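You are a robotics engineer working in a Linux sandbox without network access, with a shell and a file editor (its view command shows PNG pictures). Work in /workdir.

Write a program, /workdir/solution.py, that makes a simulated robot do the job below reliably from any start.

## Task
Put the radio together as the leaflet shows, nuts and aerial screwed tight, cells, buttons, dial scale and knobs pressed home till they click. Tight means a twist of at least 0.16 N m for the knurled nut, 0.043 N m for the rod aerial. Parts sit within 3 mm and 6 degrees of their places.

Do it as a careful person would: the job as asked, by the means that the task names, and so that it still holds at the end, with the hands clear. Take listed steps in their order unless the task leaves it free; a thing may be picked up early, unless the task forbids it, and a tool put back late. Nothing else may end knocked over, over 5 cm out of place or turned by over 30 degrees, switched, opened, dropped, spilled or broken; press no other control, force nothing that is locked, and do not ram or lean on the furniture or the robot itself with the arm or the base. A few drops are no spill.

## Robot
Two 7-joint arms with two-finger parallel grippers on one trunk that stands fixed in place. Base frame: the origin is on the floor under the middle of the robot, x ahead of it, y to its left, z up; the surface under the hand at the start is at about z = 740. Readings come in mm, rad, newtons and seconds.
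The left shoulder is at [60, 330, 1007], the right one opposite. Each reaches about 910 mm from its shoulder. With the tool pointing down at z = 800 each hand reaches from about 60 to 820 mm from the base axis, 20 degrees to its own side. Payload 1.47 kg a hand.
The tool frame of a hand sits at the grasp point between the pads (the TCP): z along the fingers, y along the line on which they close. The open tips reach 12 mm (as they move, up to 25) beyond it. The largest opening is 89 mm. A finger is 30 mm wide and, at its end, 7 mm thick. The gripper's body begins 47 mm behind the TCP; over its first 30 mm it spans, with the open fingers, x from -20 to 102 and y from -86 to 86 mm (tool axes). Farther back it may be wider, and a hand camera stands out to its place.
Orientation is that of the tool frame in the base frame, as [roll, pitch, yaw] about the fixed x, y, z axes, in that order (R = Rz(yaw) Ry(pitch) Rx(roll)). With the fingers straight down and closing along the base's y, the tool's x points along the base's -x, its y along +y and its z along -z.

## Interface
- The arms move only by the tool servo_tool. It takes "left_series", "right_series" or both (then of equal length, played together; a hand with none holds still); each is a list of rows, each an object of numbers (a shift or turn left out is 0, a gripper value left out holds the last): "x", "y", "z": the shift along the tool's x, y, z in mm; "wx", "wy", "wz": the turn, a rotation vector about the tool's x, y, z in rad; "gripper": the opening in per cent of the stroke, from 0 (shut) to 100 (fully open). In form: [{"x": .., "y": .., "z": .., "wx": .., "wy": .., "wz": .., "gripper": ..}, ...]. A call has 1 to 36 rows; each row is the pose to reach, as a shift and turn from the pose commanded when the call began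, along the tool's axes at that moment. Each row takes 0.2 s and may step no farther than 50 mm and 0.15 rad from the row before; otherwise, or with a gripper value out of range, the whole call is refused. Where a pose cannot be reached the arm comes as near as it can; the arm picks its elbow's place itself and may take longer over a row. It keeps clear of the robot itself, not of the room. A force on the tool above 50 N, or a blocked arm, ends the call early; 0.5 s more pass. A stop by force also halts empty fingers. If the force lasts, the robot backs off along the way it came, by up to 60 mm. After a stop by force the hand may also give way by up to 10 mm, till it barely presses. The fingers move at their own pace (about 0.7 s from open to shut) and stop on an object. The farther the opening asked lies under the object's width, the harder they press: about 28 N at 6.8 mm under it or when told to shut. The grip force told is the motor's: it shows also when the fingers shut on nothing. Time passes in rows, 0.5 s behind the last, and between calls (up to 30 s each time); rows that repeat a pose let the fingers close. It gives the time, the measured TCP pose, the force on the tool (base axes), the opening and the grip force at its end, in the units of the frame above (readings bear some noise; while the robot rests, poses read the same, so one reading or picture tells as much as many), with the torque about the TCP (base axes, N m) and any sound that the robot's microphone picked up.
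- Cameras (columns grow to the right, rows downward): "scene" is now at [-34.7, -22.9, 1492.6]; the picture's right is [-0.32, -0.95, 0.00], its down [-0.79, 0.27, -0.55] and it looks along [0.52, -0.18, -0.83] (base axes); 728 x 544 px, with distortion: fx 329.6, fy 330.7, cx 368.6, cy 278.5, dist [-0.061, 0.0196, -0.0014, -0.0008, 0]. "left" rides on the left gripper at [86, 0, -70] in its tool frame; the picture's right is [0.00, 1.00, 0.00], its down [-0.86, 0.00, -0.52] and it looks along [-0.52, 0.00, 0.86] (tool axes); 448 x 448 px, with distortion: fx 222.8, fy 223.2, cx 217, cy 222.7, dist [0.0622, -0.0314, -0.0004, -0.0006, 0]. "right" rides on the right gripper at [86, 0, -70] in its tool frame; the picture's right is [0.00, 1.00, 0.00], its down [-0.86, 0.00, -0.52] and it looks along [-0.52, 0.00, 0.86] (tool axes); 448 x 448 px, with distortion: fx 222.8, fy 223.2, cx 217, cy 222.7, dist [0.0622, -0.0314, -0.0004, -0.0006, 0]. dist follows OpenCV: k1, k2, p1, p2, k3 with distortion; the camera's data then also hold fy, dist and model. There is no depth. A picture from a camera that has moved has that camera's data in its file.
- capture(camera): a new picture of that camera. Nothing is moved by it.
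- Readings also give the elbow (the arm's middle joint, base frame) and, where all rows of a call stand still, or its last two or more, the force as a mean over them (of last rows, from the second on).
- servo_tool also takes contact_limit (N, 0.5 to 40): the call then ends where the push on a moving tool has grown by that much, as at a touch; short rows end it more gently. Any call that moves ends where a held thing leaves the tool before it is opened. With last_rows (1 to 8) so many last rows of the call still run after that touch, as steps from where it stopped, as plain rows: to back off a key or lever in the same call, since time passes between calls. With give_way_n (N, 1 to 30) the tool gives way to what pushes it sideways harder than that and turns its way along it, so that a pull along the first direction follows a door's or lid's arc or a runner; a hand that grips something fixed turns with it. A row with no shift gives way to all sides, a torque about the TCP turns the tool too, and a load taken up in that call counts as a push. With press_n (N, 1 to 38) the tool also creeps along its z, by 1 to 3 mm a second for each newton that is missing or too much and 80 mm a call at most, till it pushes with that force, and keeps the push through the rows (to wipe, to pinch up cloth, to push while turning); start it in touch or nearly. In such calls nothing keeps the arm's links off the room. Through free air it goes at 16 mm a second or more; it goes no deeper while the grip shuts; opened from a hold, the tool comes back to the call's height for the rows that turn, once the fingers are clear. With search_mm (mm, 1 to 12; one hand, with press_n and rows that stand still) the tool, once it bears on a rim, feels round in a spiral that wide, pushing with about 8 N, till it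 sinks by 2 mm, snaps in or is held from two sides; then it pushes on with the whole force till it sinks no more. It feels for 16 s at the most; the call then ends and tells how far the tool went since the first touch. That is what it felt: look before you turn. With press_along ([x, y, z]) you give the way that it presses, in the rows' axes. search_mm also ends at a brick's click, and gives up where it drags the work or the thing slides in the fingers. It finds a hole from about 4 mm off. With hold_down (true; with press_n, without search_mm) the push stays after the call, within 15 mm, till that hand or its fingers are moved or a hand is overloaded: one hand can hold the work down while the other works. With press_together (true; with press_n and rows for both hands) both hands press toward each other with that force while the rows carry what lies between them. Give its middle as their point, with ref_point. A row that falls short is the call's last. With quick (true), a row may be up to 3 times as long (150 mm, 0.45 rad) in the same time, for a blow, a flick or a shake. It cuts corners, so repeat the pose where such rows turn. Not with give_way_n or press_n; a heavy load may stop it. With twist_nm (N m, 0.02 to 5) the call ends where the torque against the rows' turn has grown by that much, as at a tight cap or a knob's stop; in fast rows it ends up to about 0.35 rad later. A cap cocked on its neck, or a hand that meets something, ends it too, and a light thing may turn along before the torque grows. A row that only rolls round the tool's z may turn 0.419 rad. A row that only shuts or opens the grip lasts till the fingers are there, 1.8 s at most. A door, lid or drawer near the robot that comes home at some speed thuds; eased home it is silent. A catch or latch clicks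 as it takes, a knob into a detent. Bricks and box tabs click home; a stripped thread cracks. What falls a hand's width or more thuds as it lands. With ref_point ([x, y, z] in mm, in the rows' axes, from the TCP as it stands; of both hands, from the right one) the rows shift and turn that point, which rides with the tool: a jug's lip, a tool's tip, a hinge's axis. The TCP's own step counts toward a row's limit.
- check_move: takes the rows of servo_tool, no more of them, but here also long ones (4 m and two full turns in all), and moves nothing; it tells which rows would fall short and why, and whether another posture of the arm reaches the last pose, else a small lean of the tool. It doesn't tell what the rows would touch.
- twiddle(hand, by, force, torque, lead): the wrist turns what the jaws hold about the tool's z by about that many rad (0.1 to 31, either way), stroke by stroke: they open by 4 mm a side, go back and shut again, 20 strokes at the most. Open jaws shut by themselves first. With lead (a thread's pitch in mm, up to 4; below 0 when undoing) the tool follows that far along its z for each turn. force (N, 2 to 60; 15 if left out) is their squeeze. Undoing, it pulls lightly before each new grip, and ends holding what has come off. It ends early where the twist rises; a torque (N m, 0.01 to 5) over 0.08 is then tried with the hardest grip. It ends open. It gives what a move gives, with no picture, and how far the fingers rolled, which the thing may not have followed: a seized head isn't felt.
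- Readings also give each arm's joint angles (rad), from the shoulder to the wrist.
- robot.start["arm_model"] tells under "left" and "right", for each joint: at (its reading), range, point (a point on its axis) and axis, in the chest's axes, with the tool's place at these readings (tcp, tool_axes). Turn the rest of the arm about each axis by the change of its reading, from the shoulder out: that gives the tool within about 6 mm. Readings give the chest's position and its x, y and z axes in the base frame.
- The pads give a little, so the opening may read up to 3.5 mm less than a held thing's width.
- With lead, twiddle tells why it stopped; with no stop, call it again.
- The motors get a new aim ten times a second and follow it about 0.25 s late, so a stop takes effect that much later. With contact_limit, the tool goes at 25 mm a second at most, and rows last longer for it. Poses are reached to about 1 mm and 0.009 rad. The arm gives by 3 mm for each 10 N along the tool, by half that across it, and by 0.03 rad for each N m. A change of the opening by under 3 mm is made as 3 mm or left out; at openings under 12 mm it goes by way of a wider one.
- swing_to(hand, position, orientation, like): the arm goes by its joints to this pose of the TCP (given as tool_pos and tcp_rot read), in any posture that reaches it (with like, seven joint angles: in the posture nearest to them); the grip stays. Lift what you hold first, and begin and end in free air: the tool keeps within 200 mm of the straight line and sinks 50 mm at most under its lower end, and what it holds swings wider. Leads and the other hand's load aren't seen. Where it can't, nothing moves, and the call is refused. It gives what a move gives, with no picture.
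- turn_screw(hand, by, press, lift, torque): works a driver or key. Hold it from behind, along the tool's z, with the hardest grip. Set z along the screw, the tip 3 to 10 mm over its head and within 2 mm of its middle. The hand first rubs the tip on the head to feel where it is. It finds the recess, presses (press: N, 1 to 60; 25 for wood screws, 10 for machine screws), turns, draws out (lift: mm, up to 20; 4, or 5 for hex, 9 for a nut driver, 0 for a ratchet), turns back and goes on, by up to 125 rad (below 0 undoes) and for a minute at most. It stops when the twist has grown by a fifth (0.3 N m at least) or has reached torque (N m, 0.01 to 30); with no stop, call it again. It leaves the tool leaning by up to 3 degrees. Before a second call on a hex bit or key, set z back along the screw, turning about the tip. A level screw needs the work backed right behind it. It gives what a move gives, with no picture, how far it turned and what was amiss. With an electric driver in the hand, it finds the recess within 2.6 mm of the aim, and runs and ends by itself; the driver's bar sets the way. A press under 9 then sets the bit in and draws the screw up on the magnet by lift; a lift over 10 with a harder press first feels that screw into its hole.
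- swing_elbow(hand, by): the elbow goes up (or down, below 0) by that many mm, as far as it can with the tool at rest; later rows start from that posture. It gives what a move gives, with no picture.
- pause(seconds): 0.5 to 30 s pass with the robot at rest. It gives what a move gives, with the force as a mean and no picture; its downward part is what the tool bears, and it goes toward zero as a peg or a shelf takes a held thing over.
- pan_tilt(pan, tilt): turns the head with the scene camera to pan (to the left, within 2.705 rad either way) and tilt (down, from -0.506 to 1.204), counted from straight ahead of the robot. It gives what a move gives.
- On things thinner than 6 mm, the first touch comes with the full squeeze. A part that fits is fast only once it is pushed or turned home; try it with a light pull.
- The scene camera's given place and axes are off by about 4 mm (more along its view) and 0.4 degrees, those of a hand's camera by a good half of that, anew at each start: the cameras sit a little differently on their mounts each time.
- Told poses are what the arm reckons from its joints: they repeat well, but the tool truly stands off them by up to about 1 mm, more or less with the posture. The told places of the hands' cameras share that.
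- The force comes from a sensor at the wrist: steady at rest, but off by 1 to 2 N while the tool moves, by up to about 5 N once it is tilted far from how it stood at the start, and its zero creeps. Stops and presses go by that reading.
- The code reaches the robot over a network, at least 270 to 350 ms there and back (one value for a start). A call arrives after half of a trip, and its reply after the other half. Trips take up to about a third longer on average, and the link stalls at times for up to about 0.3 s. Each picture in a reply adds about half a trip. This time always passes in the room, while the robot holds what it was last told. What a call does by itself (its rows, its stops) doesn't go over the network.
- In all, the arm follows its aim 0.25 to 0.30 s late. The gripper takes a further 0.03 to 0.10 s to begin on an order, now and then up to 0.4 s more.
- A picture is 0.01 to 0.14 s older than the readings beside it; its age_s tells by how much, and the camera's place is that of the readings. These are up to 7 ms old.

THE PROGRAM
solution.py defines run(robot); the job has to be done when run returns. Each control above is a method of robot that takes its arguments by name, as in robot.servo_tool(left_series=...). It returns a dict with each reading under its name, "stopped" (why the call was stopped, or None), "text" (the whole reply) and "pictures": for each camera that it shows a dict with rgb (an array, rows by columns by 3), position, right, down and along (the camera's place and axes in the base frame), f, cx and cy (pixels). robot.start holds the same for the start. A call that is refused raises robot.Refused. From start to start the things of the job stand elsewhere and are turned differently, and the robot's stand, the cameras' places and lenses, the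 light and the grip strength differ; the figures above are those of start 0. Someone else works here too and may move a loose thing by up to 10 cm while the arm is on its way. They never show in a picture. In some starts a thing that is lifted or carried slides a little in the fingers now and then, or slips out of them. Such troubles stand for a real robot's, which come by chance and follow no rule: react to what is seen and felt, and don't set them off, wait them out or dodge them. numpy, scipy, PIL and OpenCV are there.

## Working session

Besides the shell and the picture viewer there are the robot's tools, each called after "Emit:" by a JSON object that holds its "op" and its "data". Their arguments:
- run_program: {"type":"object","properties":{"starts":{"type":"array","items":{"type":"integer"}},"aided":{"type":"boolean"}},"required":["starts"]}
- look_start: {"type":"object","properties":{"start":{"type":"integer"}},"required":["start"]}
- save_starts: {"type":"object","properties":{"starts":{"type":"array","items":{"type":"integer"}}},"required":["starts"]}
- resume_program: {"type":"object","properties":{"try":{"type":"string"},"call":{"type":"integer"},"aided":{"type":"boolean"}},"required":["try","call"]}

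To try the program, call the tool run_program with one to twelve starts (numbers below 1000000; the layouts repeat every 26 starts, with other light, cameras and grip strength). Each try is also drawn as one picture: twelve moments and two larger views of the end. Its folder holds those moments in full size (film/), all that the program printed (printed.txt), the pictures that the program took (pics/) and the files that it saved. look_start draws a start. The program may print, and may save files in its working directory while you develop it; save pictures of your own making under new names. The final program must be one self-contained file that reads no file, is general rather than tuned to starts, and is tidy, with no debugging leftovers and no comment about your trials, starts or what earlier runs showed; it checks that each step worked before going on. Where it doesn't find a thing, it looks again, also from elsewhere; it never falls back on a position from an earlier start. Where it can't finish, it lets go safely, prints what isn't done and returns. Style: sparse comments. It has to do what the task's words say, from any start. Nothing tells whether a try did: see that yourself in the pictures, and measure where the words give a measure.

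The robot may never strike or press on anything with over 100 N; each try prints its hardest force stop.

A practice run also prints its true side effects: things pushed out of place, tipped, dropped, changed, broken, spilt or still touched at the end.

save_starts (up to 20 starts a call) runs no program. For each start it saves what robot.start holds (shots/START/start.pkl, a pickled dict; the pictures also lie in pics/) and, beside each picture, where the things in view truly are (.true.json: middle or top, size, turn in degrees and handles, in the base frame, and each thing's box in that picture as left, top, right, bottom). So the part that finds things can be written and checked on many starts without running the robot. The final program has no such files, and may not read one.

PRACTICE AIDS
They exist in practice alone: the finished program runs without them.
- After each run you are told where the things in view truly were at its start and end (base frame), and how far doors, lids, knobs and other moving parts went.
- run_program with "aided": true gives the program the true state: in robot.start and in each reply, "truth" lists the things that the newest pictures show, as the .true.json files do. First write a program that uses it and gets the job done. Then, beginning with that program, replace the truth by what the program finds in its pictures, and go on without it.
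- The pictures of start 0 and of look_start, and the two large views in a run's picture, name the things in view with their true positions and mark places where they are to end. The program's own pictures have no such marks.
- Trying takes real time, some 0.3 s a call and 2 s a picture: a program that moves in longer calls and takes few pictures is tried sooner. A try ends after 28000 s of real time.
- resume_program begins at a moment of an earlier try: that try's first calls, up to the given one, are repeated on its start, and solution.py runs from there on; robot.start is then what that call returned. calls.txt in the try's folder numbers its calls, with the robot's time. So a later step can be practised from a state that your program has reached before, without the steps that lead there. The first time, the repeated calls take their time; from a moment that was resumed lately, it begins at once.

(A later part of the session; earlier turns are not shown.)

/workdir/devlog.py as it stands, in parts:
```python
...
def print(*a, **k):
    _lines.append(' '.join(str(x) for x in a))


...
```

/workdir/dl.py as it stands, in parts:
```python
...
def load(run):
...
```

```bash
cd /workdir && cat src/30_parts.py src/40_arm.py
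```

```text
# ---------------------------------------------------------------- the kit
# A part's frame has x along its length, y toward the radio's back and z up as it rests on the table.

TABLE = 740.0
SIDES = (-1, 1)
CELL_XS, STUD_XS, STEM_XS = (-53, 0, 53), (-75, 75), (-54, -28, -2)


def on_table(points, margin=0):
    x, y = points[..., 0], points[..., 1]
    return (x > 200 + margin) & (x < 1003 - margin) & (y > -932 + margin) & (y < 355 - margin)


def moved(T, solids):
    return [(apply(T, points), material) for points, material in solids]


def frame(x, y, wall, z0, z1, at):
    return [slab(wall, y, z0, z1, (at[0] + s * (x - wall) / 2, at[1])) for s in SIDES] + \
           [slab(x - 2 * wall, wall, z0, z1, (at[0], at[1] + s * (y - wall) / 2)) for s in SIDES]


def chassis_solids():
    grey = [np.r_[extrude(outline(169, 83, 6), 6, 9.5), extrude(outline(166, 80, 4.5), 9.5, 11)], *frame(28, 17, 1.6, 11, 15, (-42, 1))]
    marks = []
    for s in SIDES:
        grey += [slab(2.3, 16, 11, 36.5, (s * 79.5, 25)), slab(2.2, 16, 11, 51.6, (s * 26.5, 25))]
        grey += [slab(2.2, 2.6, 51.6, 63.5, (s * 26.5, 25 + t * 6.7)) for t in SIDES]
        for x, y, reach, depth, slot, top in ((-38, -34, 32, 9.7, 3.3, 42), (40, -28, 31, 8.3, 2.1, 37.5), (38, -3, 25, 8.3, 2.1, 37.5)):
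            grey += [slab(6, (depth - slot) / 2, 11, top, (x + s * (reach - 3), y + t * (depth + slot) / 4)) for t in SIDES]
            grey.append(slab(2.5, slot, 11, top, (x + s * (reach - 1.25), y)))
    for x in CELL_XS:
        grey += [slab(6.7, 1.8, 11, 23.5, (x + s * 17.5, 25 + t * 14.2)) for s in SIDES for t in SIDES]
        marks += frame(34.4, 13.8, 1.9, 11, 11.15, (x - 0.8, 24.9))
    return [(extrude(outline(178, 92, 10), 0, 6), 'grey'), *((solid, 'grey') for solid in grey), *((mark, 'plain') for mark in marks),
            *((lathe((2.9, 11), (2.9, 111.5), (1.9, 113), at=(x, 0), sides=16), 'steel') for x in STUD_XS)]


def cabinet_solids():
    outer, inner = outline(178, 92, 10), outline(170.6, 84.6, 6.3)
    return [*((extrude(np.array([outer[k - 1], outer[k], inner[k], inner[k - 1]]), 0, 88), 'maroon') for k in range(len(outer))),
            (box(-76, 76, -46.3, -46, 7.5, 80.5), 'olive')]


def panel_solids():
    solids = [(extrude(outline(178, 92, 10), 5.2, 9.2), 'cream'), (slab(160, 74, 0, 5.2), 'rough'), (slab(73.3, 23.3, 9.2, 20, (0, -28)), 'dark'),
              (disc(6.6, 9.2, 10, (44, 29)), 'steel'), (lathe((2, 9.2), (2, 17.5), (1, 19), at=(44, 29), sides=16), 'steel')]
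    for x, colour in zip(STEM_XS, ('red', 'yellow', 'blue')):
        solids += [(slab(20, 16, 9.2, 9.35, (x, 29)), colour), (lathe((2.2, 9.2), (2.2, 15), (1.2, 16.5), at=(x, 29), sides=16), 'dark')]
    for s in SIDES:
        solids += [(disc(3.2, 9.2, 9.35, (s * 75, 0), 16), 'plain'), (disc(5.6, 9.2, 9.8, (s * 60, -28)), 'steel'),
                   (lathe((3, 9.2), (3, 18.5), (2, 20), at=(s * 60, -28), sides=16), 'steel')]
    return solids


def handle_solids():
    solids = [(slab(73.5, 15.6, 31, 37), 'brown')]
    for s in SIDES:
        solids += [(slab(38.4, 16, 0, 3.7, (s * 66.8, 0)), 'steel'), (disc(3.2, 3.7, 3.85, (s * 75, 0), 16), 'plain'),
                   (np.array([(s * x, y, z) for x, z in ((47.6, 0), (49.6, 3.7), (35.5, 32), (33, 32)) for y in (-8, 8)]), 'steel')]
    return solids


def board_solids(width, height, parts_top, colour):
    return [(slab(width, 1.6, 0, height), colour), (box(6 - width / 2, width / 2 - 6, -9, -0.8, 15, parts_top), 'rough')]


def tray_solids():
    rough = [slab(18, 4, 8, 13, (x, y)) for x in (-100, -17, 66) for y in (8, 35.5)] + [slab(22, 3, 8, 11, (-91, y)) for y in (-27, -47)]
    rough += [slab(8, 11, 8, 40, (x, 85)) for x in (-128, -70)] + [slab(48, 10, 8, 22, (-12, 87)), slab(60, 10, 8, 22, (64, 87))]
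    return [(slab(287, 236, 0, 8), 'wood'), *((solid, 'rough') for solid in rough)]


def button_solids(colour):
    return [(lathe((8, 0), (8, 12), (7.2, 12.8)), colour)]


LYING = turn(Y, 90)
SOLIDS = {
    'chassis': chassis_solids(), 'cabinet': cabinet_solids(), 'panel': panel_solids(), 'handle': handle_solids(), 'tray': tray_solids(),
    'leaflet': moved(turn(X, -29), [(box(-210, 210, 0, 1.5, 1, 120), 'paper'), (box(-210, 210, 0, 1.5, 120, 300), 'rough')]),
    'transformer': [(slab(24, 13, 0, 22), 'iron'), (slab(12.7, 13.4, 6, 18), 'yellow')],
    'speaker': [(disc(13.1, 13, 21), 'dark'), (slab(58, 58, 0, 3), 'steel'), (lathe((22, 3), (13, 13)), 'steel')],
    'amplifier': board_solids(44, 70, 50, 'amber'), 'tuner': board_solids(56, 60, 40, 'green'),
    'cell': moved(LYING, [(disc(12.55, -24.5, 11), 'navy'), (disc(12.7, 11, 22.5), 'red'), (disc(3.6, 22.5, 24.5, sides=16), 'steel')]),
    'rod': moved(LYING, [(disc(6.4, -23, 23, sides=24), 'copper'), (disc(5, -50, 50, sides=24), 'dark')]),
    'nut': [(disc(5.3, 0, 4, sides=16), 'brass'), (disc(11, 4, 13), 'brass'), (disc(3.2, 13, 13.15, sides=16), 'plain')],
    'red button': button_solids('red'), 'yellow button': button_solids('yellow'), 'blue button': button_solids('blue'),
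    'dial scale': [(slab(68, 18, 0, 3.6), 'ivory'), (slab(68, 1, 3.6, 3.75), 'plain'), (box(6.1, 7.2, -7.5, 7.5, 3.6, 3.9), 'red')],
    'volume knob': [(lathe((10.8, 0), (10.8, 14), (9.3, 15.5)), 'dark')],
    'tuning knob': [(lathe((14, 0), (14, 14), (12.5, 15.5)), 'light')],
    'aerial': [(lathe((4.2, 102), (4.2, 107), (3.2, 109), sides=16), 'dark'),
               *((disc(r, z0, z1, sides=16), 'chrome') for r, z0, z1 in ((6.5, 0, 10), (4.5, 10, 96), (3, 96, 102)))]}


COVERS = {'tray': SOLIDS['tray'][-4:], 'leaflet': moved(turn(X, -29), [(box(x, x + 45, 0, 1, z, z + 40), 'paper') for x in range(-225, 225, 45) for z in range(-12, 300, 40)])}
HOMES = {'amplifier': pose((-12, 87, 8)), 'tuner': pose((64, 87, 8)), 'aerial': pose((124, 88, 8)), 'dial scale': pose((16, -36, 16))}
HEADINGS = {'tray': (-135, -45), 'leaflet': (-125, -55)}
FLAT = ('chassis', 'cabinet', 'panel', 'tray', 'leaflet')
CAPS = ('red button', 'yellow button', 'blue button', 'volume knob', 'tuning knob')
RESTS = {kind: [np.eye(4), np.eye(4), LYING] for kind in (*CAPS, 'nut', 'aerial')}


@functools.lru_cache(None)
def shape_of(kind):
    size = np.ptp(np.concatenate([points for points, _ in SOLIDS[kind]]), axis=0).max()
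    return Shape(SOLIDS[kind], max(1.2, size / 60))


def fingertip(opening):
    """How far the fingers reach beyond the tool's point."""
    return np.sqrt(55 ** 2 - (opening / 2 - 9) ** 2) - 30.04


@functools.lru_cache(None)
def fingers(opening):
    pad, tip, knuckle = opening / 2, fingertip(opening), 50 + 0.41 * opening
    profiles = ((15.2, ((pad, tip), (pad + 7, tip), (pad + 7, tip - 12), (pad, tip - 12))),
                (15.6, ((pad, tip - 11), (pad + 12, tip - 11), (pad + 14, tip - 44), (pad, tip - 44))),
                (12, ((pad, tip - 42), (pad + 14, tip - 42), (pad + 26, tip - 52), (knuckle, -47), (knuckle, -77), (20, -77), (min(pad, 20), -47))))
    return Shape([(np.array([(x, s * y, z) for y, z in profile for x in (-half, half)]), 'rough') for s in SIDES for half, profile in profiles], 3.0)


WRIST = Shape([(solid, 'rough') for solid in (
    np.r_[slab(48, 104, -47, -50), slab(75, 106, -100, -145)], disc(45, -260, -145, sides=16), box(-58, -33, -18, 18, -120, -80),
    np.array([(x, y, z) for x, z in ((102, -77), (84, -62), (72, -72), (38, -115), (38, -128), (92, -90)) for y in (-20, 20)]))], 7.0)


# ---------------------------------------------------------------- arms

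DOWN = np.diag([1.0, -1, -1])
MOUNT = pose((86, 0, -70), np.array([[0, -0.8558, -0.5173], [1, 0, 0], [0, -0.5173, 0.8558]]))
STROKE = 88.8
ROW_KEYS = ('x', 'y', 'z', 'wx', 'wy', 'wz')


class Trouble(Exception):
    """A step did not work out and has to be looked at again."""


def tool_pose(p, azimuth=0, pitch=0):
    """Fingers down, the camera toward the azimuth, and the fingers pitched that way."""
    return pose(p) @ turn(Z, azimuth) @ turn(Y, -pitch) @ pose(R=DOWN)


def between(A, B, step=10.0, angle=0.1):
    """The poses of a straight move, without the first."""
    move = step_between(A, B)
    n = max(1, int(np.ceil(max(np.linalg.norm(move[:3]) / step, np.linalg.norm(move[3:]) / angle))))
    return [nudged(A, move * (i + 1) / n) for i in range(n)]


class Arm:
    def __init__(self, robot, side):
        self.robot, self.side = robot, side
        start = robot.start
        model, chest = start['arm_model'][side], pose(start['chest position'], np.transpose(start['chest axes']))
        self.axes, self.points = unit(np.array(model['axis']) @ chest[:3, :3].T), apply(chest, model['point'])
        self.at, self.limits = np.array(model['at']), np.transpose(model['range'])
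        self.tool_at = chest @ pose(model['tcp'], rot(rotvec(np.transpose(model['tool_axes']))))
        self.shoulder = self.points[0]
        self.mount, self.cast = np.eye(4), None
        self.read(start)
        self.aim = self.tool

    def read(self, reply):
        self.joints = np.array(reply[self.side + '_joint angles'])
        self.tool = pose(reply[self.side + '_tool_pos'], Rotation.from_euler('xyz', reply[self.side + '_tcp_rot']).as_matrix())
        self.force, self.width = np.array(reply[self.side + '_force']), reply[self.side + '_gripper_width']
        self.squeeze = reply[self.side + '_grasp_force']
        return reply

    def forward(self, joints):
        """Tool poses, joint axes and points on them, for rows of joint angles."""
        R, p, axes, points = np.tile(np.eye(3), (len(joints), 1, 1)), np.zeros((len(joints), 3)), [], []
        for axis, point, angle in zip(self.axes, self.points, (joints - self.at).T):
            axes.append(R @ axis)
            points.append(R @ point + p)
            R = R @ rot(angle[:, None] * axis)
            p = points[-1] - R @ point
        moved = np.tile(np.eye(4), (len(joints), 1, 1))
        moved[:, :3, :3], moved[:, :3, 3] = R, p
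        return moved @ self.tool_at, np.stack(axes, 1), np.stack(points, 1)

    def solve(self, targets, near=None):
        """Elbow-up joint angles for tool poses, and how strained each posture is (inf: out of reach)."""
        targets = np.reshape(targets, (-1, 4, 4))
        rest, pull = np.array([0, 0.3, 0, 1.8, 0, 1.0, 0]), np.array([0.05, 0.3, 1, 0.3, 1, 0.3, 0.1]) ** 2
        low, high = self.limits[0] + 0.3, self.limits[1] - 0.3
        low[3] = 0.65
        q = np.tile(rest if near is None else near, (len(targets), 1))
        if near is None:
            wrist = targets[:, :3, 3] - 247 * targets[:, :3, 2] - self.shoulder
            q[:, 0] = np.arctan2(wrist[:, 1], wrist[:, 0]) * np.sign(self.axes[0, 2])
            tool, axes, _ = self.forward(q)
            a, b = tool[:, :3, 0], targets[:, :3, 0] + targets[:, :3, 2] * (targets[:, 2, 0] / (1 - targets[:, 2, 2] + 1e-6))[:, None]
            q[:, 6] = np.arctan2((np.cross(a, b) * axes[:, 6]).sum(1), (a * b).sum(1))
        for _ in range(30):
            tool, axes, points = self.forward(q)
            miss = np.c_[targets[:, :3, 3] - tool[:, :3, 3], 200 * rotvec(targets[:, :3, :3] @ tool[:, :3, :3].transpose(0, 2, 1))]
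            Jt = np.concatenate([np.cross(axes, tool[:, None, :3, 3] - points), 200 * axes], 2)
            over = q - np.clip(q, low, high)
            stiffness = pull + 100 * (over != 0) + 2 + 0.3 * (miss ** 2).sum(1, keepdims=True)
            H = Jt @ Jt.transpose(0, 2, 1) + stiffness[:, None] * np.eye(7)
            step = np.linalg.solve(H, Jt @ miss[..., None] - (pull * (q - rest) + 100 * over)[..., None])[..., 0]
            q = q + step / np.maximum(np.abs(step).max(1, keepdims=True) / 0.35, 1)
        strain = (pull * (q - rest) ** 2).sum(1) + 30 * (over ** 2).sum(1)
        return q, np.where((np.linalg.norm(miss, axis=1) < 1.5) & (np.abs(over).max(1) < 0.17), strain, np.inf)

    def call(self, name, **arguments):
        """A call after which the commanded pose is only known from the reading."""
        reply = self.read(getattr(self.robot, name)(**arguments))
        self.aim = self.tool
        return reply

    def servo(self, poses, opening=None, **options):
        """Plays tool poses as rows and returns the last reply."""
        for first in range(0, len(poses), 36):
            chunk, back = poses[first:first + 36], inv(self.aim)
            rows = [dict(zip(ROW_KEYS, step_between(np.eye(4), back @ T).tolist())) for T in chunk]
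            if opening is not None:
                rows[0]['gripper'] = float(np.clip(100 * opening / STROKE, 0, 100))
            reply = self.call('servo_tool', **{self.side + '_series': rows}, **options)
            if reply['stopped']:
                break
            if 'press_n' not in options and gap(self.tool, chunk[-1])[0] < 1.3:
                self.aim = chunk[-1]
        return reply

    def swing(self, target, like):
        try:
            reply = self.call('swing_to', hand=self.side, position=target[:3, 3].tolist(), like=like.tolist(),
                              orientation=Rotation.from_matrix(target[:3, :3]).as_euler('xyz').tolist())
        except self.robot.Refused as refusal:
            raise Trouble(f'the {self.side} arm cannot swing there: {refusal}')
        if gap(self.tool, target)[0] < 1.3:
            self.aim = target
        return reply
```

```bash
cd /workdir && cat src/50_vision.py
```

```text
# ---------------------------------------------------------------- seeing

RANDOM = np.random.default_rng(0)
OPPONENTS = np.float32([[0.4, 1, 0], [0.45, -1, -1], [0.15, 0, 1]])


class Thing:
    def __init__(self, kind, T=None):
        self.kind, self.shape, self.pose = kind, shape_of(kind), T
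        self.mounted, self.quality = False, 0.0

    @property
    def middle(self):
        return apply(self.pose, self.shape.middle)


def lowest(thing):
    return apply(thing.pose, thing.shape.corners)[:, 2].min()


def likelihood(colours, material):
    """Density of log colours under a material, which shade darkens and highlights wash out."""
    mean, spread = np.array(COLOURS[material][:3], np.float32), np.array(COLOURS[material][3:], np.float32)
    hue = mean[1:] - NEUTRAL
    along = unit(hue) if np.linalg.norm(hue) > 0.1 else np.array([1, 0])
    axes = np.array([[1, 0, 0], [0, *along], [0, -along[1], along[0]]]).T / spread
    distance = np.square((colours - mean) @ axes.astype(np.float32)) @ np.ones(3, np.float32)
    return (1 + distance / 8) ** -5.5 / (15 * spread.prod())


class View:
    """A hand camera's picture, with its edges, its colours and the pixels that are spoken for."""

    def __init__(self, arm, picture):
        self.arm, self.rgb, self.opening = arm, picture['rgb'], round(max(arm.width, 0))
        self.told = pose(picture['position'], rot(rotvec(np.transpose([picture[k] for k in ('right', 'down', 'along')]))))
        self.tool = self.told @ inv(MOUNT)
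        self.focal, self.centre = np.float32([picture['f'], picture['fy']]), np.float32([picture['cx'], picture['cy']])
        self.lens = [float(k) for k in picture['dist'][:4]]
        smooth = cv2.GaussianBlur(self.rgb.astype(np.float32), (0, 0), 0.6)
        root = np.sqrt(smooth / 255 + 0.02)
        self.gx, self.gy = cv2.Scharr(root, -1, 1, 0) / 32, cv2.Scharr(root, -1, 0, 1) / 32
        self.fingers = np.zeros(self.rgb.shape[:2], np.uint8)
        self.fingers[384:] = 1
        self.draw(self.fingers, fingers(self.opening).solids, self.tool)
        self.fingers = cv2.dilate(self.fingers, np.ones((7, 7)))
        self.maps = {}
        self.cover([])
        self.colours = np.log((smooth / self.table_colour(smooth) + 0.06) / 1.06) @ OPPONENTS
        self.background = {m: likelihood(self.colours, m) for m in ('table', 'wood')}

    @property
    def pose(self):
        return self.told @ self.arm.mount

    def table_colour(self, image):
        """The table's colour here: the cast is the camera's own, the exposure changes from picture to picture."""
        colours = np.log(image[:256:4, ::4].reshape(-1, 3) + 1) @ OPPONENTS
        if self.arm.cast is None:
            self.arm.cast = np.median(colours[colours[:, 1] + 0.5 * colours[:, 2] < -0.04], axis=0)
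        green = colours[(np.abs(colours - self.arm.cast) < (0.6, 0.05, 0.05)).all(1)]
        brightness = np.percentile(green[:, 0], 60) if len(green) > 200 else self.arm.cast[0]
        return np.exp(np.float32([brightness, *self.arm.cast[1:]]) @ np.linalg.inv(OPPONENTS))

    def pixels(self, local):
        x, y = (local[..., k] / np.maximum(local[..., 2], 5) for k in (0, 1))
        k1, k2, p1, p2 = self.lens
        r2 = np.minimum(x * x + y * y, 2.2)
        scale = 1 + r2 * (k1 + k2 * r2) + 2 * (p1 * y + p2 * x)
        return np.stack([x * scale + p2 * r2, y * scale + p1 * r2], -1) * self.focal + self.centre

    def project(self, points):
        return self.pixels(apply(inv(self.pose), points))

    def rays(self, pixels):
        flat = (pixels - self.centre) / self.focal
        for _ in range(3):
            flat = flat + (pixels - self.pixels(np.c_[flat, np.ones(len(flat))] * 100)) / self.focal
        return np.c_[flat, np.ones(len(flat))] @ self.pose[:3, :3].T

    def draw(self, image, solids, T):
        to_camera = inv(self.pose) @ T
        for points, _ in solids:
            local = apply(to_camera, points)
            if local[:, 2].max() > 20:
                cv2.fillConvexPoly(image, cv2.convexHull(np.round(self.pixels(local)).astype(np.int32)), 1)

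    def cover(self, things, afresh=True):
        """Leaves the fingers, the room and known things out of searches."""
        if afresh:
            height, width = self.fingers.shape
            rays, eye = self.rays(np.mgrid[2:height:4, 2:width:4].reshape(2, -1).T[:, ::-1]), self.pose[:3, 3]
            room = ~on_table(eye + rays * (TABLE - eye[2]) / np.minimum(rays[:, 2:], -0.01), 4)
            self.taken = self.fingers | cv2.resize(room.reshape(height // 4, -1).astype(np.uint8), (width, height))
        mask = np.zeros_like(self.taken)
        for thing in things:
            if self.shows(thing.middle, thing.shape.radius):
                self.draw(mask, COVERS.get(thing.kind, thing.shape.solids), thing.pose)
        self.taken |= cv2.dilate(mask, np.ones((5, 5)))

    def shows(self, point, radius=0):
        x, y, z = apply(inv(self.pose), point)
        return max(abs(x), abs(y)) < z + 1.4 * radius

    def evidence(self, material):
        """For each pixel, how much more it looks like the material than like what things lie on."""
        if material not in self.maps:
            behind = sum(density for m, density in self.background.items() if m != material)
            ratio = np.log((likelihood(self.colours, material) + 0.03) / (0.3 * behind + 0.12))
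            self.maps[material] = np.clip(ratio, -2, 2).astype(np.float32)
        return self.maps[material]

    def lookup(self, image, pixels):
        """Values at pixels, and which of those are free; 0 elsewhere."""
        size = np.array(self.taken.shape[::-1])
        index = np.clip(pixels + 0.5, 0, size - 1).astype(np.int32)
        column, row = index[..., 0], index[..., 1]
        free = (column > 0) & (row > 0) & (column < size[0] - 1) & (self.taken[row, column] == 0)
        return image[row, column] * free, free

    def score(self, shape, poses, samples):
        """Colour evidence summed over what a shape would cover in each pose, and the pixels that it would cover."""
        to_camera = (inv(self.pose) @ poses).astype(np.float32)
        R, p = to_camera[:, :3, :3].transpose(0, 2, 1), to_camera[:, None, :3, 3]
        local, normal = shape.face[:samples].astype(np.float32) @ R + p, shape.normal[:samples].astype(np.float32) @ R
        area = np.maximum(-np.einsum('ijk,ijk->ij', local, normal), 0) / np.maximum(local[..., 2], 20) ** 3
        area *= self.focal.prod() * shape.area / area.shape[1]
        pixels, total, seen = self.pixels(local), 0, 0
        for k in np.unique(shape.material[:samples]):
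            if MATERIALS[k] in COLOURS:
                chosen = shape.material[:samples] == k
                values, free = self.lookup(self.evidence(MATERIALS[k]), pixels[:, chosen])
                total, seen = total + (values * area[:, chosen]).sum(1), seen + (free * area[:, chosen]).sum(1)
        return np.array([total, seen])

    def visible_edges(self, shape, T, others):
        """Indices of the edge samples that nothing hides."""
        eye = self.pose[:3, 3]
        index = shape.edges_seen(apply(inv(T), eye))
        pixels = self.project(apply(T, shape.edge[index]))
        index = index[(pixels > 3).all(1) & (pixels < (self.rgb.shape[1] - 4, 384)).all(1)]
        sight = apply(T, shape.middle) - eye
        for other, U in [(fingers(self.opening), self.tool)] + [(thing.shape, thing.pose) for thing in others]:
            offset = apply(U, other.middle) - eye
            aside = offset - sight * np.clip(offset @ sight / (sight @ sight), 0, 1)
            if len(index) and np.linalg.norm(aside) < other.radius + shape.radius:
                index = index[~other.hides(apply(inv(U) @ T, shape.edge[index]), apply(inv(U), eye))]
        return index

    def match(self, camera, points, along, window):
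        """Normals of projected edge samples, how far along them the picture's edges lie, their strength and length."""
        local = apply(inv(camera), points)
        at = self.pixels(local)
        tangent = (self.pixels(local + 0.01 * along @ camera[:3, :3]) - at) * 100
        normal, steps = unit(tangent)[:, ::-1] * (1, -1), np.arange(-window - 0.5, window + 0.6, 0.5)
        line = (at[:, None] + steps[:, None] * normal[:, None]).astype(np.float32)
        gx, gy = (cv2.remap(g, line, None, cv2.INTER_CUBIC) for g in (self.gx, self.gy))
        nx, ny = normal.T[:, :, None, None].astype(np.float32)
        across, lengthwise = np.linalg.norm(gx * nx + gy * ny, axis=2), np.linalg.norm(gx * ny - gy * nx, axis=2)
        inner = across[:, 1:-1]
        peaks = (inner >= across[:, :-2]) & (inner > across[:, 2:]) & (inner > 1.5 * lengthwise[:, 1:-1])
        merit = peaks * np.sqrt(inner) * np.exp(-1.1 * (steps[1:-1] / window) ** 2)
        best = merit.argmax(1) + 1
        a, b, c = (across[np.arange(len(best)), best + k] for k in (-1, 0, 1))
        offset = steps[best] + 0.25 * (a - c) / np.minimum(a - 2 * b + c, -1e-9)
        pull = np.c_[normal * self.focal, -(normal * (at - self.centre)).sum(1)] / local[:, 2:] @ camera[:3, :3].T
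        return pull, offset, (merit.max(1) > 0) * b * b / (b * b + 0.018 ** 2), np.minimum(np.linalg.norm(tangent, axis=1), 4)


def fit(things, views, others=(), windows=(3, 2, 1.5, 1.2), freedom=(5, 5, 5, 0.3, 0.3, 0.3), calibrate=False, sway=0.3):
    """Moves the things so that their edges lie on the pictures' edges, and returns the share of each one's that does.

    The cameras may sway a little from their told places; with calibrate, their common mount is corrected too."""
    arm, first = views[0].arm, 6 * len(things) + 6
    spread = np.r_[np.tile(freedom, len(things)), np.repeat((4, 0.006) if calibrate else (1e-4, 1e-7), 3),
                   np.tile(np.repeat((sway, sway / 300), 3), len(views))]
    total, edges = np.zeros(len(spread)), {}
    for count, window in enumerate(windows):
        H, g, rows = np.diag(spread ** -2.0), -total / spread ** 2, []
        for (t, thing), (v, view) in itertools.product(enumerate(things), enumerate(views)):
            shape, T = thing.shape, thing.pose
            if count % 2 == 0:
                hiding = [other for other in (*things, *others) if other is not thing]
                edges[t, v] = view.visible_edges(shape, T, hiding) if view.shows(thing.middle, shape.radius) else []
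            index = edges[t, v]
            if len(index):
                camera, points = nudged(view.pose, total[first + 6 * v:][:6]), apply(T, shape.edge[index])
                pull, offset, strength, length = view.match(camera, points, shape.along[index] @ T[:3, :3].T * shape.edge_length[index, None], window)
                swing, R = np.cross(points - camera[:3, 3], pull), camera[:3, :3]
                J = np.c_[pull, np.cross(points - thing.middle, pull), -pull @ R, -swing @ R, -pull, -swing]
                rows.append((t, np.r_[6 * t:6 * t + 6, first - 6:first, first + 6 * v:first + 6 * v + 6], J, offset, strength * length, length))
        step = np.zeros(len(spread))
        for _ in range(4):
            A, b = H.copy(), g.copy()
            for _, columns, J, offset, weight, _ in rows:
                weighted = J.T * (weight / (1 + ((offset - J @ step[columns]) / (0.3 * window)) ** 2))
                A[np.ix_(columns, columns)] += weighted @ J
                b[columns] += weighted @ offset
            step = np.linalg.solve(A, b)
        total += step
        for t, thing in enumerate(things):
            thing.pose = nudged(thing.pose @ pose(thing.shape.middle), step[6 * t:6 * t + 6]) @ pose(-thing.shape.middle)
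        arm.mount = arm.mount @ nudged(np.eye(4), step[first - 6:first])
    found, whole = np.zeros(len(things)), np.full(len(things), 10.0)
    for t, columns, J, offset, weight, length in rows:
        found[t] += weight @ np.exp(-0.5 * ((offset - J @ step[columns]) / 0.6) ** 2)
        whole[t] += length.sum()
    return found / whole


def scatter(poses, shape, spread):
    """Random variations of poses, turned about the shape's middle."""
    steps = RANDOM.normal(size=(len(poses), 6)) * spread
    varied = poses.copy()
    varied[:, :3, :3] = rot(steps[:, 3:]) @ poses[:, :3, :3]
    varied[:, :3, 3] += steps[:, :3] + (poses[:, :3, :3] - varied[:, :3, :3]) @ shape.middle
    return varied


def climb(shape, poses, views, spread, rounds=7, crowd=40, samples=200):
    """Moves each pose to where the pictures' colours suit the shape best."""
    for k in range(rounds):
        tried = scatter(np.repeat(poses, crowd, 0), shape, np.asarray(spread) * 0.72 ** k)
        tried[::crowd] = poses
        merit = sum(view.score(shape, tried, samples)[0] for view in views).reshape(-1, crowd)
        best = tried.reshape(-1, crowd, 4, 4)[np.arange(len(poses))[:, None], np.argsort(-merit, axis=1)[:, :4]]
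        poses = best.mean(1)
        poses[:, :3, :3] = rot(rotvec(poses[:, :3, :3]))
        poses[:, :3, 3] += (best[..., :3, :3].mean(1) - poses[:, :3, :3]) @ shape.middle
    return poses


def colour_fit(thing, views):
    """Mean colour evidence over a thing, and the number of pixels that it rests on."""
    total, seen = sum(view.score(thing.shape, thing.pose[None], 600)[:, 0] for view in views)
    return total / (seen + 15), seen


def spill(thing, views):
    """The share of a thing's surroundings that has its main colours too, as it would have inside something larger."""
    alike, whole = 0, 10
    materials = [MATERIALS[k] for k in np.flatnonzero(np.bincount(thing.shape.material) > 0.2 * len(thing.shape.material))]
    for view in views:
        if view.shows(thing.middle, thing.shape.radius):
            mask = np.zeros_like(view.taken)
            view.draw(mask, thing.shape.solids, thing.pose)
            ring = (cv2.dilate(mask, np.ones((11, 11))) > cv2.dilate(mask, np.ones((5, 5)))) & (view.taken == 0)
            alike += np.any([view.evidence(m)[ring] > 1 for m in materials if m in COLOURS], axis=0).sum()
            whole += ring.sum()
    return alike / whole


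def judge(thing, views, edges):
    """How well the pictures bear out a thing's pose, from 0 to about 0.8."""
    colour, seen = colour_fit(thing, views)
    thing.marks = (edges, colour, spill(thing, views))
    return edges * np.clip(colour + 1, 0, 2.2) / 2.2 * seen / (seen + 40) * np.clip(1.1 - 1.5 * spill(thing, views), 0, 1)


def resting_poses(kind, views, ground, inside, count, lean):
    """Random poses that put the part on the ground under pixels of its colour."""
    shape, material = shape_of(kind), SOLIDS[kind][0][1]
    faces = shape.face[shape.material == MATERIALS.index(material)]
    pixels = [np.argwhere((view.evidence(material) > 0.7) & (view.taken == 0))[:, ::-1] for view in views]
    pixels = [p[RANDOM.integers(len(p), size=min(4 * len(p), 6000))] if len(p) else p for p in pixels]
    rays = np.concatenate([view.rays(p) for view, p in zip(views, pixels)])
    eyes = np.concatenate([np.tile(view.pose[:3, 3], (len(p), 1)) for view, p in zip(views, pixels)])
    n = len(rays)
    if not n:
        return np.zeros((0, 4, 4))
    rests = np.array([T[:3, :3] for T in RESTS.get(kind, [np.eye(4)])])
    leaning = RANDOM.normal(size=(n, 3)) * (lean, lean, 0) * (RANDOM.random((n, 1)) < 0.5)
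    R = rot(leaning) @ rot(RANDOM.uniform(*HEADINGS.get(kind, (-180, 180)), (n, 1)) * DEG * Z) @ rests[RANDOM.integers(len(rests), size=n)]
    spot = np.einsum('nij,nj->ni', R, faces[RANDOM.integers(len(faces), size=n)])
    height = spot[:, 2] - (R[:, 2] @ shape.corners[::len(shape.corners) // 150 + 1].T).min(1)
    at = eyes
    for base in (TABLE, None):
        at = eyes + rays * ((height + (base or ground(at)) - eyes[:, 2]) / np.minimum(rays[:, 2], -0.05))[:, None]
    agreed = sum(view.lookup(view.evidence(material), view.project(at))[0] for view in views)
    poses = np.tile(np.eye(4), (n, 1, 1))
    poses[:, :3, :3], poses[:, :3, 3] = R, at - spot
    return RANDOM.permutation(poses[inside(at - spot) & (agreed > 0.7)])[:count]


def search(kind, views, ground, inside, others, hints=(), count=1500, keep=6, lean=0.0):
    """Candidates for a part with their qualities, best first."""
    shape = shape_of(kind)
    poses = resting_poses(kind, views, ground, inside, count, lean)
    size, upright = shape.radius, kind in FLAT
    chosen = list(hints)
    if len(poses):
        merit = sum(view.score(shape, poses, 60)[0] for view in views)
        middles = poses[:, :3, :3] @ shape.middle + poses[:, :3, 3]
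        while len(chosen) < keep + len(hints) and merit.max() > 0:
            best = merit.argmax()
            chosen.append(poses[best])
            near = np.linalg.norm(middles - middles[best], axis=1) < size
            merit[near] *= 0.6
            merit[near & (np.einsum('nij,ij->n', poses[:, :3, :3], poses[best, :3, :3]) > 2.7)] = 0
    if not chosen:
        return []
    tilt = 0 if upright else lean / 2
    poses = climb(shape, np.array(chosen), [v for v in views if any(v.shows(T[:3, 3], size) for T in chosen)],
                  (size / 6, size / 6, 8 * tilt, tilt, tilt, 0.25), *((11, 30, 500) if upright else (7, 40, 200)))
    found = []
    for T in [*hints, *poses]:
        thing = Thing(kind, T)
        if colour_fit(thing, views)[0] > -0.5 and not any(np.abs(apply(T, shape.corners) - apply(U.pose, shape.corners)).max() < 1.5 for U in found):
            edges = fit([thing], views, others, (4, 3, 2, 1.2), (5, 5, 0.5, 0.003, 0.003, 0.2) if upright else (5, 5, 4, *[tilt + 0.05] * 2, 0.2))[0]
            if -8 < lowest(thing) - ground(thing.middle) + 8 * (lean > 0) < 22:
                thing.quality = judge(thing, views, edges)
                found.append(thing)
    return sorted(found, key=lambda thing: -thing.quality)
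```

```bash
cd /workdir && cat src/60_world.py src/70_hand.py devlog.py dl.py dz.py t6.py e6.py
```

```text
# ---------------------------------------------------------------- what lies where

LARGE = ['tray', 'leaflet', 'cabinet', 'panel', 'chassis', 'handle']
SMALL = ['cell', 'cell', 'cell', 'rod', 'speaker', 'amplifier', 'tuner', 'dial scale', 'nut', 'nut',
         'red button', 'blue button', 'yellow button', 'tuning knob', 'volume knob', 'transformer', 'aerial']
GOOD = 0.35


class World:
    def __init__(self):
        self.things = []

    def first(self, kind):
        return next((thing for thing in self.things if thing.kind == kind and thing.pose is not None), None)

    def besides(self, *these):
        return [thing for thing in self.things if thing not in these and thing.pose is not None]

    def ground(self, points):
        tray = self.first('tray')
        if tray is None:
            return TABLE
        return TABLE + 8 * (np.abs(apply(inv(tray.pose), points)[..., :2]) < tray.shape.high[:2]).all(-1)

    def candidates(self, kind, views, others, inside=on_table, hints=(), **options):
        tray = self.first('tray')
        if tray and kind in HOMES and inside((tray.pose @ HOMES[kind])[:3, 3]):
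            hints = [*hints, tray.pose @ HOMES[kind]]
        return search(kind, views, self.ground, inside, others, hints, **options)

    def discover(self, kinds, views):
        """Finds the kinds in turn; each good find is kept out of the later searches."""
        for kind in kinds:
            found = self.candidates(kind, views, self.besides())
            if not found or found[0].quality < GOOD + 0.1:
                found += self.candidates(kind, views, self.besides(), count=4000, keep=10, lean=0.5)
            thing = max(found, key=lambda thing: thing.quality, default=Thing(kind))
            if thing.quality < GOOD / 2:
                thing.pose = None
            self.things.append(thing)
            if thing.pose is not None and (thing.quality > GOOD or kind in LARGE):
                for view in views:
                    view.cover([thing], afresh=False)

    def clearance(self, points, things, limit=30.0):
        """How far points stay from the table, the walls and things, up to the limit."""
        low, high = points.min(0), points.max(0)
        least = min(limit, low[2] - TABLE, low[1] + 930, 1000 - high[0])
        for thing in things:
            shape, middle = thing.shape, thing.middle
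            if np.linalg.norm(middle - np.clip(middle, low, high)) < shape.radius + least:
                local = apply(inv(thing.pose), points)
                local = local[(np.abs(local - shape.middle) < shape.high - shape.middle + max(least, 0)).all(1)]
                if len(local):
                    least = min(least, shape.distance(local[::len(local) // 4000 + 1]).min())
        return least


# ---------------------------------------------------------------- hands

class Hand(Arm):
    """An arm that knows the table: it keeps clear of things, looks at them and carries them."""

    def __init__(self, robot, side, world):
        self.world, self.held, self.grip, self.held_width = world, None, None, 0
        super().__init__(robot, side)
        self.park = tool_pose((300, 430 if side == 'left' else -520, 1060), 20 if side == 'left' else -30)
        self.other = None

    def read(self, reply):
        super().read(reply)
        if self.held:
            self.held.pose = self.tool @ self.grip
        return reply

    def outline(self, opening=None):
        shapes = fingers(round(max(self.width, 0) if opening is None else opening)), WRIST
        points = [shape.face for shape in shapes] + [shape.corners for shape in shapes]
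        if self.held and opening is None:
            points += [apply(self.grip, self.held.shape.face[:800]), apply(self.grip, self.held.shape.corners)]
        return np.concatenate(points).astype(np.float32)

    def clearance(self, poses, opening=None, ignore=(), limit=30.0):
        points, things = self.outline(opening), self.world.besides(self.held, *ignore)
        for T in poses:
            limit = self.world.clearance(apply(T, points), things, limit)
            if limit < -1:
                break
        return limit

    def check(self, reply):
        """Raises where a free move was stopped or the load is gone."""
        if self.held and self.width < self.held_width - max(1.0, min(4, self.held_width / 2)):
            kind, self.held = self.held.kind, None
            raise Trouble(f'the {kind} slipped out of the {self.side} hand')
        if reply['stopped']:
            raise Trouble(f'the {self.side} hand was stopped: {reply["stopped"]}')

    def glide(self, *targets, step=30, opening=None):
        poses = [T for A, B in zip((self.aim, *targets), targets) for T in between(A, B, step, 0.12)]
        self.check(self.servo(poses, opening))

    def open_to(self, opening):
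        if abs(self.width - opening) > 1.5:
            self.servo([self.aim], opening)

    def posture(self, target):
        """Joint angles for a pose, near the present ones where that strains the arm no more than need be."""
        (fresh, fresh_strain), (near, near_strain) = self.solve(target), self.solve(target, self.joints)
        if np.isinf(min(fresh_strain[0], near_strain[0])):
            raise Trouble(f'the {self.side} hand cannot reach {target[:3, 3].round()}')
        return near[0] if near_strain[0] < fresh_strain[0] + 0.5 else fresh[0]

    def raised(self, T, joints, height):
        """The pose lifted to a height and drawn in as far as reach asks, with its joint angles."""
        if T[2, 3] >= height:
            return T, joints
        inward = unit((self.shoulder - T[:3, 3]) * (1, 1, 0))
        poses = [shifted(T, Z * (height - T[2, 3]) + inward * d) for d in (0, 15, 30, 50, 80, 120)]
        angles, strain = self.solve(poses, joints)
        best = np.argmin(strain + 0.1 * np.arange(len(poses)))
        return poses[best], angles[best]

    def go(self, target):
        """Moves to a pose in free air, over whatever stands in the way."""
        goal = self.posture(target)
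        if self.other and np.linalg.norm(self.other.tool[:3, 3] - target[:3, 3]) < 450 and not self.other.held:
            self.other.rest()
        margin = min(12, self.clearance([self.tool, target]) - 1.5)
        if np.abs(goal - self.joints).max() < 0.5 and self.clearance(between(self.tool, target)) > margin:
            return self.glide(target)
        for height in range(780, 1100, 30):
            (A, start), (B, end) = self.raised(self.tool, self.joints, height), self.raised(target, goal, height)
            angles = np.linspace(start, end, 3 + int(np.abs(end - start).max() * 5 + gap(A, B)[0] / 25))
            path = self.forward(angles)[0]
            if self.clearance(path) > 22 and self.clearance(between(self.tool, A, 15) + between(B, target, 15)) > margin:
                break
        if A is not self.tool:
            self.glide(A, step=40)
        if np.linalg.norm(path[len(path) // 2, :3, 3] - (A + B)[:3, 3] / 2) > 110:
            self.check(self.swing(path[len(path) // 2], angles[len(path) // 2]))
        self.check(self.swing(B, end))
        if B is not target:
            self.glide(target, step=40)

    def rest(self):
        if gap(self.tool, self.park)[0] > 20:
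            other, self.other = self.other, None
            try:
                self.go(self.park)
            finally:
                self.other = other

    def look(self, target=None):
        if target is not None:
            self.go(target)
        view = View(self, self.robot.capture(camera=self.side)['pictures'][self.side])
        self.tool = view.tool
        if self.held:
            self.held.pose = self.tool @ self.grip
        return view

    def viewpoints(self, point, distance, pitches=(0, 25, 50), azimuths=range(0, 360, 30), ignore=()):
        """Reachable poses with the point in the clear half of the picture, the handiest first, each with its line of sight."""
        poses = [tool_pose(point, a, p) @ pose(-MOUNT[:3, 3] - distance * unit(np.array([-0.38, 0, 1]))) for p in pitches for a in azimuths]
        angles, strain = self.solve(poses)
        cost = strain + 0.08 * np.abs(angles - self.joints).max(1)
        for k in np.argsort(cost)[:np.isfinite(cost).sum()]:
            eye = (poses[k] @ MOUNT)[:3, 3]
            blocked = any(thing.shape.hides(apply(inv(thing.pose), [point]), apply(inv(thing.pose), eye))[0] for thing in self.world.besides(*ignore))
            if not blocked and self.clearance([poses[k]]) > 15:
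                yield poses[k], unit(eye - point)

    def touch(self, target, force, **options):
        """Moves slowly in a straight line till a touch; returns how far short of the target it ended."""
        self.servo(between(self.aim, target, 5), contact_limit=force, **options)
        return gap(self.tool, target)[0]

    def close_on(self, thing, width):
        self.servo([self.aim] * 2, 0)
        if not -3.5 < self.width - width < 2.5 or self.width < 0.5:
            raise Trouble(f'the fingers found {self.width} mm, not the {thing.kind}')
        self.held, self.grip, self.held_width = thing, inv(self.tool) @ thing.pose, self.width

    def let_go(self, play=5):
        self.held = None
        self.servo([self.aim] * 2, self.width + play)




# ================================================================ development harness
import pickle as _pickle, time as _time, traceback as _tb
np.set_printoptions(precision=1, suppress=True, linewidth=200)


class _Log:
    def __init__(s, robot):
        s._r, s.start, s.Refused, s.log, s.n = robot, robot.start, robot.Refused, [], 0

    def __getattr__(s, name):
        def call(**k):
            t = _time.time(); s.n += 1
            try:
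                r = getattr(s._r, name)(**k)
            except s.Refused as e:
                s.log.append((name, k, 'refused: ' + str(e), 0)); print(f'  [{s.n}] {name} REFUSED {e}'); raise
            q = {a: b for a, b in r.items() if a != 'pictures'}
            q['pictures'] = {c: {a: (cv2.imencode('.png', b)[1] if a == 'rgb' else b) for a, b in p.items()} for c, p in r.get('pictures', {}).items()}
            s.log.append((name, k, q, _time.time() - t))
            return r
        return call


_run = run
_say, _lines = print, []


def print(*a, **k):
    _lines.append(' '.join(str(x) for x in a))


def run(robot):
    global LOG
    LOG = _Log(robot); t = _time.time(); c = _time.process_time()
    try:
        _run(LOG)
    except Exception:
        print(_tb.format_exc()); _say(_tb.format_exc()[-600:])
    finally:
        open('dev.txt', 'w').write('\n'.join(_lines) + '\n')
        _say('real', round(_time.time() - t), 'cpu', round(_time.process_time() - c), 'calls', LOG.n, 'in calls', round(sum(l[3] for l in LOG.log)))
        _pickle.dump(({a: b for a, b in robot.start.items() if a != 'pictures'}, LOG.log), open('log.pkl', 'wb'))
"""dev: load logs"""
import pickle,glob,cv2,numpy as np
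def load(run):
    start,log=pickle.load(open(f'runs/{run}/log.pkl','rb'))
    last=dict(start); pics=[]
    for n,(name,k,r,t) in enumerate(log):
        if isinstance(r,str): continue
        for c,p in r['pictures'].items():
            p['rgb']=cv2.imdecode(p['rgb'],1); p['side']=c; p['n']=n+1; p['state']=dict(last); pics.append(p)
        last.update({a:b for a,b in r.items() if a!='pictures'})
    return start,log,pics
SURVEYS=sorted(r[5:] for r in glob.glob('runs/009_*')+glob.glob('runs/010_*'))
"""dev: load the sources and logs"""
import time,json,sys,glob,pickle
for _f in sorted(glob.glob('src/*.py')): exec(compile(open(_f).read(),_f,'exec'))
import dl
from PIL import Image
np.set_printoptions(precision=2,suppress=True,linewidth=200)
class FakeRobot:
    class Refused(Exception): pass
    def __init__(s,start): s.start=start
def views_of(run,sel=None):
    start,log,pics=dl.load(run); r=FakeRobot(start); arms={s:Arm(r,s) for s in ('left','right')}; vs=[]
    for p in pics[:sel]:
        if p['side']=='scene': continue
        a=arms[p['side']]; a.width=p['state'][p['side']+'_gripper_width']; v=View(a,p); v.n=p['n']; vs.append(v)
    return arms,vs
NAMES={'radio chassis':'chassis','transformer':'transformer','square speaker':'speaker','amplifier board':'amplifier','tuner board':'tuner','ferrite rod':'rod','radio cabinet':'cabinet','control panel':'panel','carrying handle':'handle','radio cell':'cell','knurled nut':'nut','red band button':'red button','yellow band button':'yellow button','blue band button':'blue button'}
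def truth(s):
    out=[]
    for c in ('scene','right','left'):
        for t in json.load(open(f'shots/{s%26}/pics/000_{c}.true.json'))['things']:
            k=(NAMES.get(t['name'],t['name']),tuple(t['centre']),t['yaw'],t['tilt'])
            if k not in out: out.append(k)
    return out
def truth_things(s,flat=True):
    out=[]
    for kind,c,yaw,tilt in truth(s):
        if flat and abs(tilt-(90 if kind=='speaker' else 0))>3.5: continue
        th=Thing(kind); R=turn(Z,yaw); th.pose=pose(c)@R@pose(-th.shape.middle); out.append(th)
    return out
def overlay(v,things,s=3,gain=1.2,pad=8,others=(),whole=False,rotate=False):
    u=[v.project(apply(t.pose,t.shape.edge[v.visible_edges(t.shape,t.pose,[o for o in (*things,*others) if o is not t])])) for t in things]
    u=np.concatenate(u) if u else np.zeros((0,2))
    if whole or not len(u): a,b=np.array([0,0]),np.array([448,400])
    else: a=np.maximum(u.min(0).astype(int)-pad,0); b=np.minimum(u.max(0).astype(int)+pad,448)
    if s>20: s=s/max(b-a)
    im=cv2.resize(v.rgb[a[1]:b[1],a[0]:b[0]],None,fx=s,fy=s,interpolation=cv2.INTER_CUBIC); im=np.clip(im*gain,0,255).astype(np.uint8)
    for q in ((u-a+.5)*s-.5): cv2.circle(im,tuple(np.round(q*16).astype(int).tolist()),int(min(12,4+3*s)),(0,255,255),-1,cv2.LINE_AA,4)
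    return im[::-1,::-1] if rotate else im
def sheet(ims,out='tmp/a.png',width=1800):
    x=y=h=0;W=np.zeros((6000,width,3),np.uint8)
    for im in ims:
        im=im[:,:width]
        if x+im.shape[1]>width: x=0;y+=h+2;h=0
        W[y:y+im.shape[0],x:x+im.shape[1]]=im; x+=im.shape[1]+2;h=max(h,im.shape[0])
    Image.fromarray(W[:y+h]).save(out)
def label(im,text):
    im=np.ascontiguousarray(im); cv2.putText(im,str(text),(2,12),0,.42,(255,0,255),1,cv2.LINE_AA); return im
from dz import *
ims=[]
for run in ([dl.SURVEYS[int(a)] for a in sys.argv[1:]] or dl.SURVEYS):
    s=int(run.split('start')[1]); arms,vs=views_of(run); tr=truth(s); t0=time.time(); out=[]; w=World()
    w.discover(LARGE,vs)
    for side in arms.values(): fit(w.things[1:],[v for v in vs if v.arm is side],(),(4,3,2,1.5,1.2),(3,3,.3,.002,.002,.03),True)
    for v in vs: v.cover(w.things)
    w.discover(SMALL,vs)
    for th in w.things:
        e=min([np.linalg.norm(th.middle-k[1]) for k in tr if k[0]==th.kind]+[1e9]); yaw=''
        if th.kind in('chassis','panel','cabinet'): 
            d=(heading(th.pose[:3,0])-[k[2] for k in tr if k[0]==th.kind][0]+180)%360-180
            if abs(d)>3: yaw=f' YAW{d:.0f}'
        if th.q[0]<.42 or th.kind=='leaflet' or 10<e<1e8 or yaw or (th.q[1]>.25 and th.kind not in('cell','nut')): out.append(f"{th.kind} {th.q[0]:.2f}/{th.q[1]:.2f} ({th.marks[0]:.2f},{th.marks[1]:.1f},{th.marks[2]:.2f}) "+(f'e{e:.0f}' if e<1e8 else str(th.middle.round()))+yaw)
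    print(run,round(time.time()-t0),len(w.things),' | '.join(out),flush=True)
    pickle.dump(([(t.kind,t.pose) for t in w.things],{k:a.mount for k,a in arms.items()}),open(f'tmp/world_{s}.pkl','wb'))
def run(robot):
    arms = {s: Arm(robot, s) for s in ('left', 'right')}
    def go(a, T):
        q, c = a.solve(T)
        r = a.swing(T, q[0])
        print(a.side, T[:3, 3], np.round(q[0], 2).tolist(), round(c[0], 2), 'got', np.abs(a.joints - q[0]).max().round(2), np.round(gap(a.tool, T), 2).tolist(), r['clock'], r['stopped'])
    L, R = arms['left'], arms['right']
    go(L, tool_pose((300, 430, 1080), 20))
    for a, ys in ((R, (-160, -400, -640)), (L, (200, -20))):
        for k, y in enumerate(ys):
            for T in [tool_pose((460, y, 990)), tool_pose((530, y, 970), 0, 31)][::1 - 2 * (k % 2)]:
                go(a, T); robot.capture(camera=a.side)
```

View /workdir/start0/pics/000_scene.png

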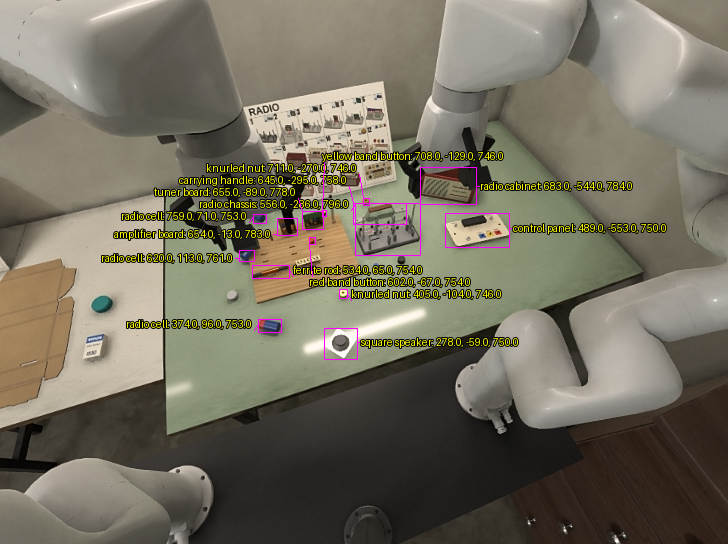

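```bash
cd /workdir && ls runs runs/010_start0 tmp | head -120 && cat runs/010_start0/printed.txt | head -80 && python3 -c "
import json
d=json.load(open('shots/0/pics/000_scene.true.json'))
for t in d['things']: print(t)
print({k:v for k,v in d.items() if k!='things'})
"
```

```text
runs:
002_start1
004_start0
005_start0
006_start0
007_start0
008_start0
009_start1
009_start17
009_start19
009_start7
010_start0
010_start10
010_start16
010_start18
010_start21
010_start25
010_start6
010_start9

runs/010_start0:
calls.txt
dev.txt
film
film.png
log.pkl
pics
printed.txt
solution.py

tmp:
a.png
b.png
ba_006_start0.pkl
ba_007_start0.pkl
c.png
ch.pkl
colours.pkl
l0.png
l1.png
l2.png
o1
world_0.pkl
world_1.pkl
world_10.pkl
world_16.pkl
world_17.pkl
world_18.pkl
world_19.pkl
world_21.pkl
world_25.pkl
world_6.pkl
world_7.pkl
world_9.pkl
real 25 cpu 0 calls 21 in calls 25
{'name': 'radio chassis', 'centre': [556.0, -286.0, 796.0], 'size': [178.0, 92.0, 113.0], 'yaw': -90.0, 'tilt': 0, 'foot_top_z': [740.0, 853.0], 'box': [355, 203, 420, 255]}
{'name': 'transformer', 'centre': [701.0, 112.0, 755.0], 'size': [24.0, 13.0, 22.0], 'yaw': -24.0, 'tilt': 24, 'foot_top_z': [740.0, 770.0]}
{'name': 'square speaker', 'centre': [278.0, -59.0, 750.0], 'size': [58.0, 21.0, 58.0], 'yaw': -140.0, 'tilt': 90, 'foot_top_z': [740.0, 760.0], 'box': [324, 328, 357, 359]}
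{'name': 'amplifier board', 'centre': [654.0, -13.0, 783.0], 'size': [44.0, 10.0, 70.0], 'yaw': -90.0, 'tilt': 3, 'foot_top_z': [748.0, 818.0], 'box': [277, 218, 297, 235]}
{'name': 'tuner board', 'centre': [655.0, -89.0, 778.0], 'size': [56.0, 10.0, 60.0], 'yaw': -90.0, 'tilt': 2, 'foot_top_z': [748.0, 808.0], 'box': [302, 211, 323, 229]}
{'name': 'ferrite rod', 'centre': [534.0, 65.0, 754.0], 'size': [100.0, 13.0, 13.0], 'yaw': -90.0, 'tilt': 0, 'foot_top_z': [748.0, 761.0], 'box': [252, 265, 289, 278]}
{'name': 'radio cabinet', 'centre': [683.0, -544.0, 784.0], 'size': [178.0, 92.0, 88.0], 'yaw': -123.0, 'tilt': 0, 'foot_top_z': [740.0, 828.0], 'box': [420, 167, 476, 204]}
{'name': 'control panel', 'centre': [489.0, -553.0, 750.0], 'size': [178.0, 92.0, 21.0], 'yaw': 86.0, 'tilt': 0, 'foot_top_z': [740.0, 761.0], 'box': [445, 213, 509, 247]}
{'name': 'carrying handle', 'centre': [645.0, -295.0, 758.0], 'size': [172.0, 16.0, 37.0], 'yaw': -90.0, 'tilt': 0, 'foot_top_z': [740.0, 777.0], 'box': [353, 203, 406, 224]}
{'name': 'radio cell', 'centre': [759.0, 71.0, 753.0], 'size': [49.0, 25.0, 25.0], 'yaw': 39.0, 'tilt': 0, 'foot_top_z': [740.0, 765.0], 'box': [253, 214, 266, 223]}
{'name': 'radio cell', 'centre': [374.0, 96.0, 753.0], 'size': [49.0, 25.0, 25.0], 'yaw': 59.0, 'tilt': 0, 'foot_top_z': [740.0, 765.0], 'box': [258, 319, 281, 332]}
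{'name': 'radio cell', 'centre': [620.0, 113.0, 761.0], 'size': [49.0, 25.0, 25.0], 'yaw': -40.0, 'tilt': 0, 'foot_top_z': [748.0, 773.0], 'box': [239, 250, 254, 261]}
{'name': 'knurled nut', 'centre': [711.0, -270.0, 746.0], 'size': [22.0, 22.0, 13.0], 'yaw': 161.0, 'tilt': 0, 'foot_top_z': [740.0, 753.0], 'box': [363, 198, 369, 205]}
{'name': 'knurled nut', 'centre': [405.0, -104.0, 746.0], 'size': [22.0, 22.0, 13.0], 'yaw': 156.0, 'tilt': 0, 'foot_top_z': [740.0, 753.0], 'box': [339, 289, 347, 298]}
{'name': 'red band button', 'centre': [602.0, -67.0, 754.0], 'size': [16.0, 16.0, 13.0], 'yaw': -171.0, 'tilt': 0, 'foot_top_z': [748.0, 761.0], 'box': [309, 237, 315, 244]}
{'name': 'yellow band button', 'centre': [708.0, -129.0, 746.0], 'size': [16.0, 16.0, 13.0], 'yaw': -19.0, 'tilt': 0, 'foot_top_z': [740.0, 753.0], 'box': [322, 210, 326, 216]}
{'time_s': 0.0}
```

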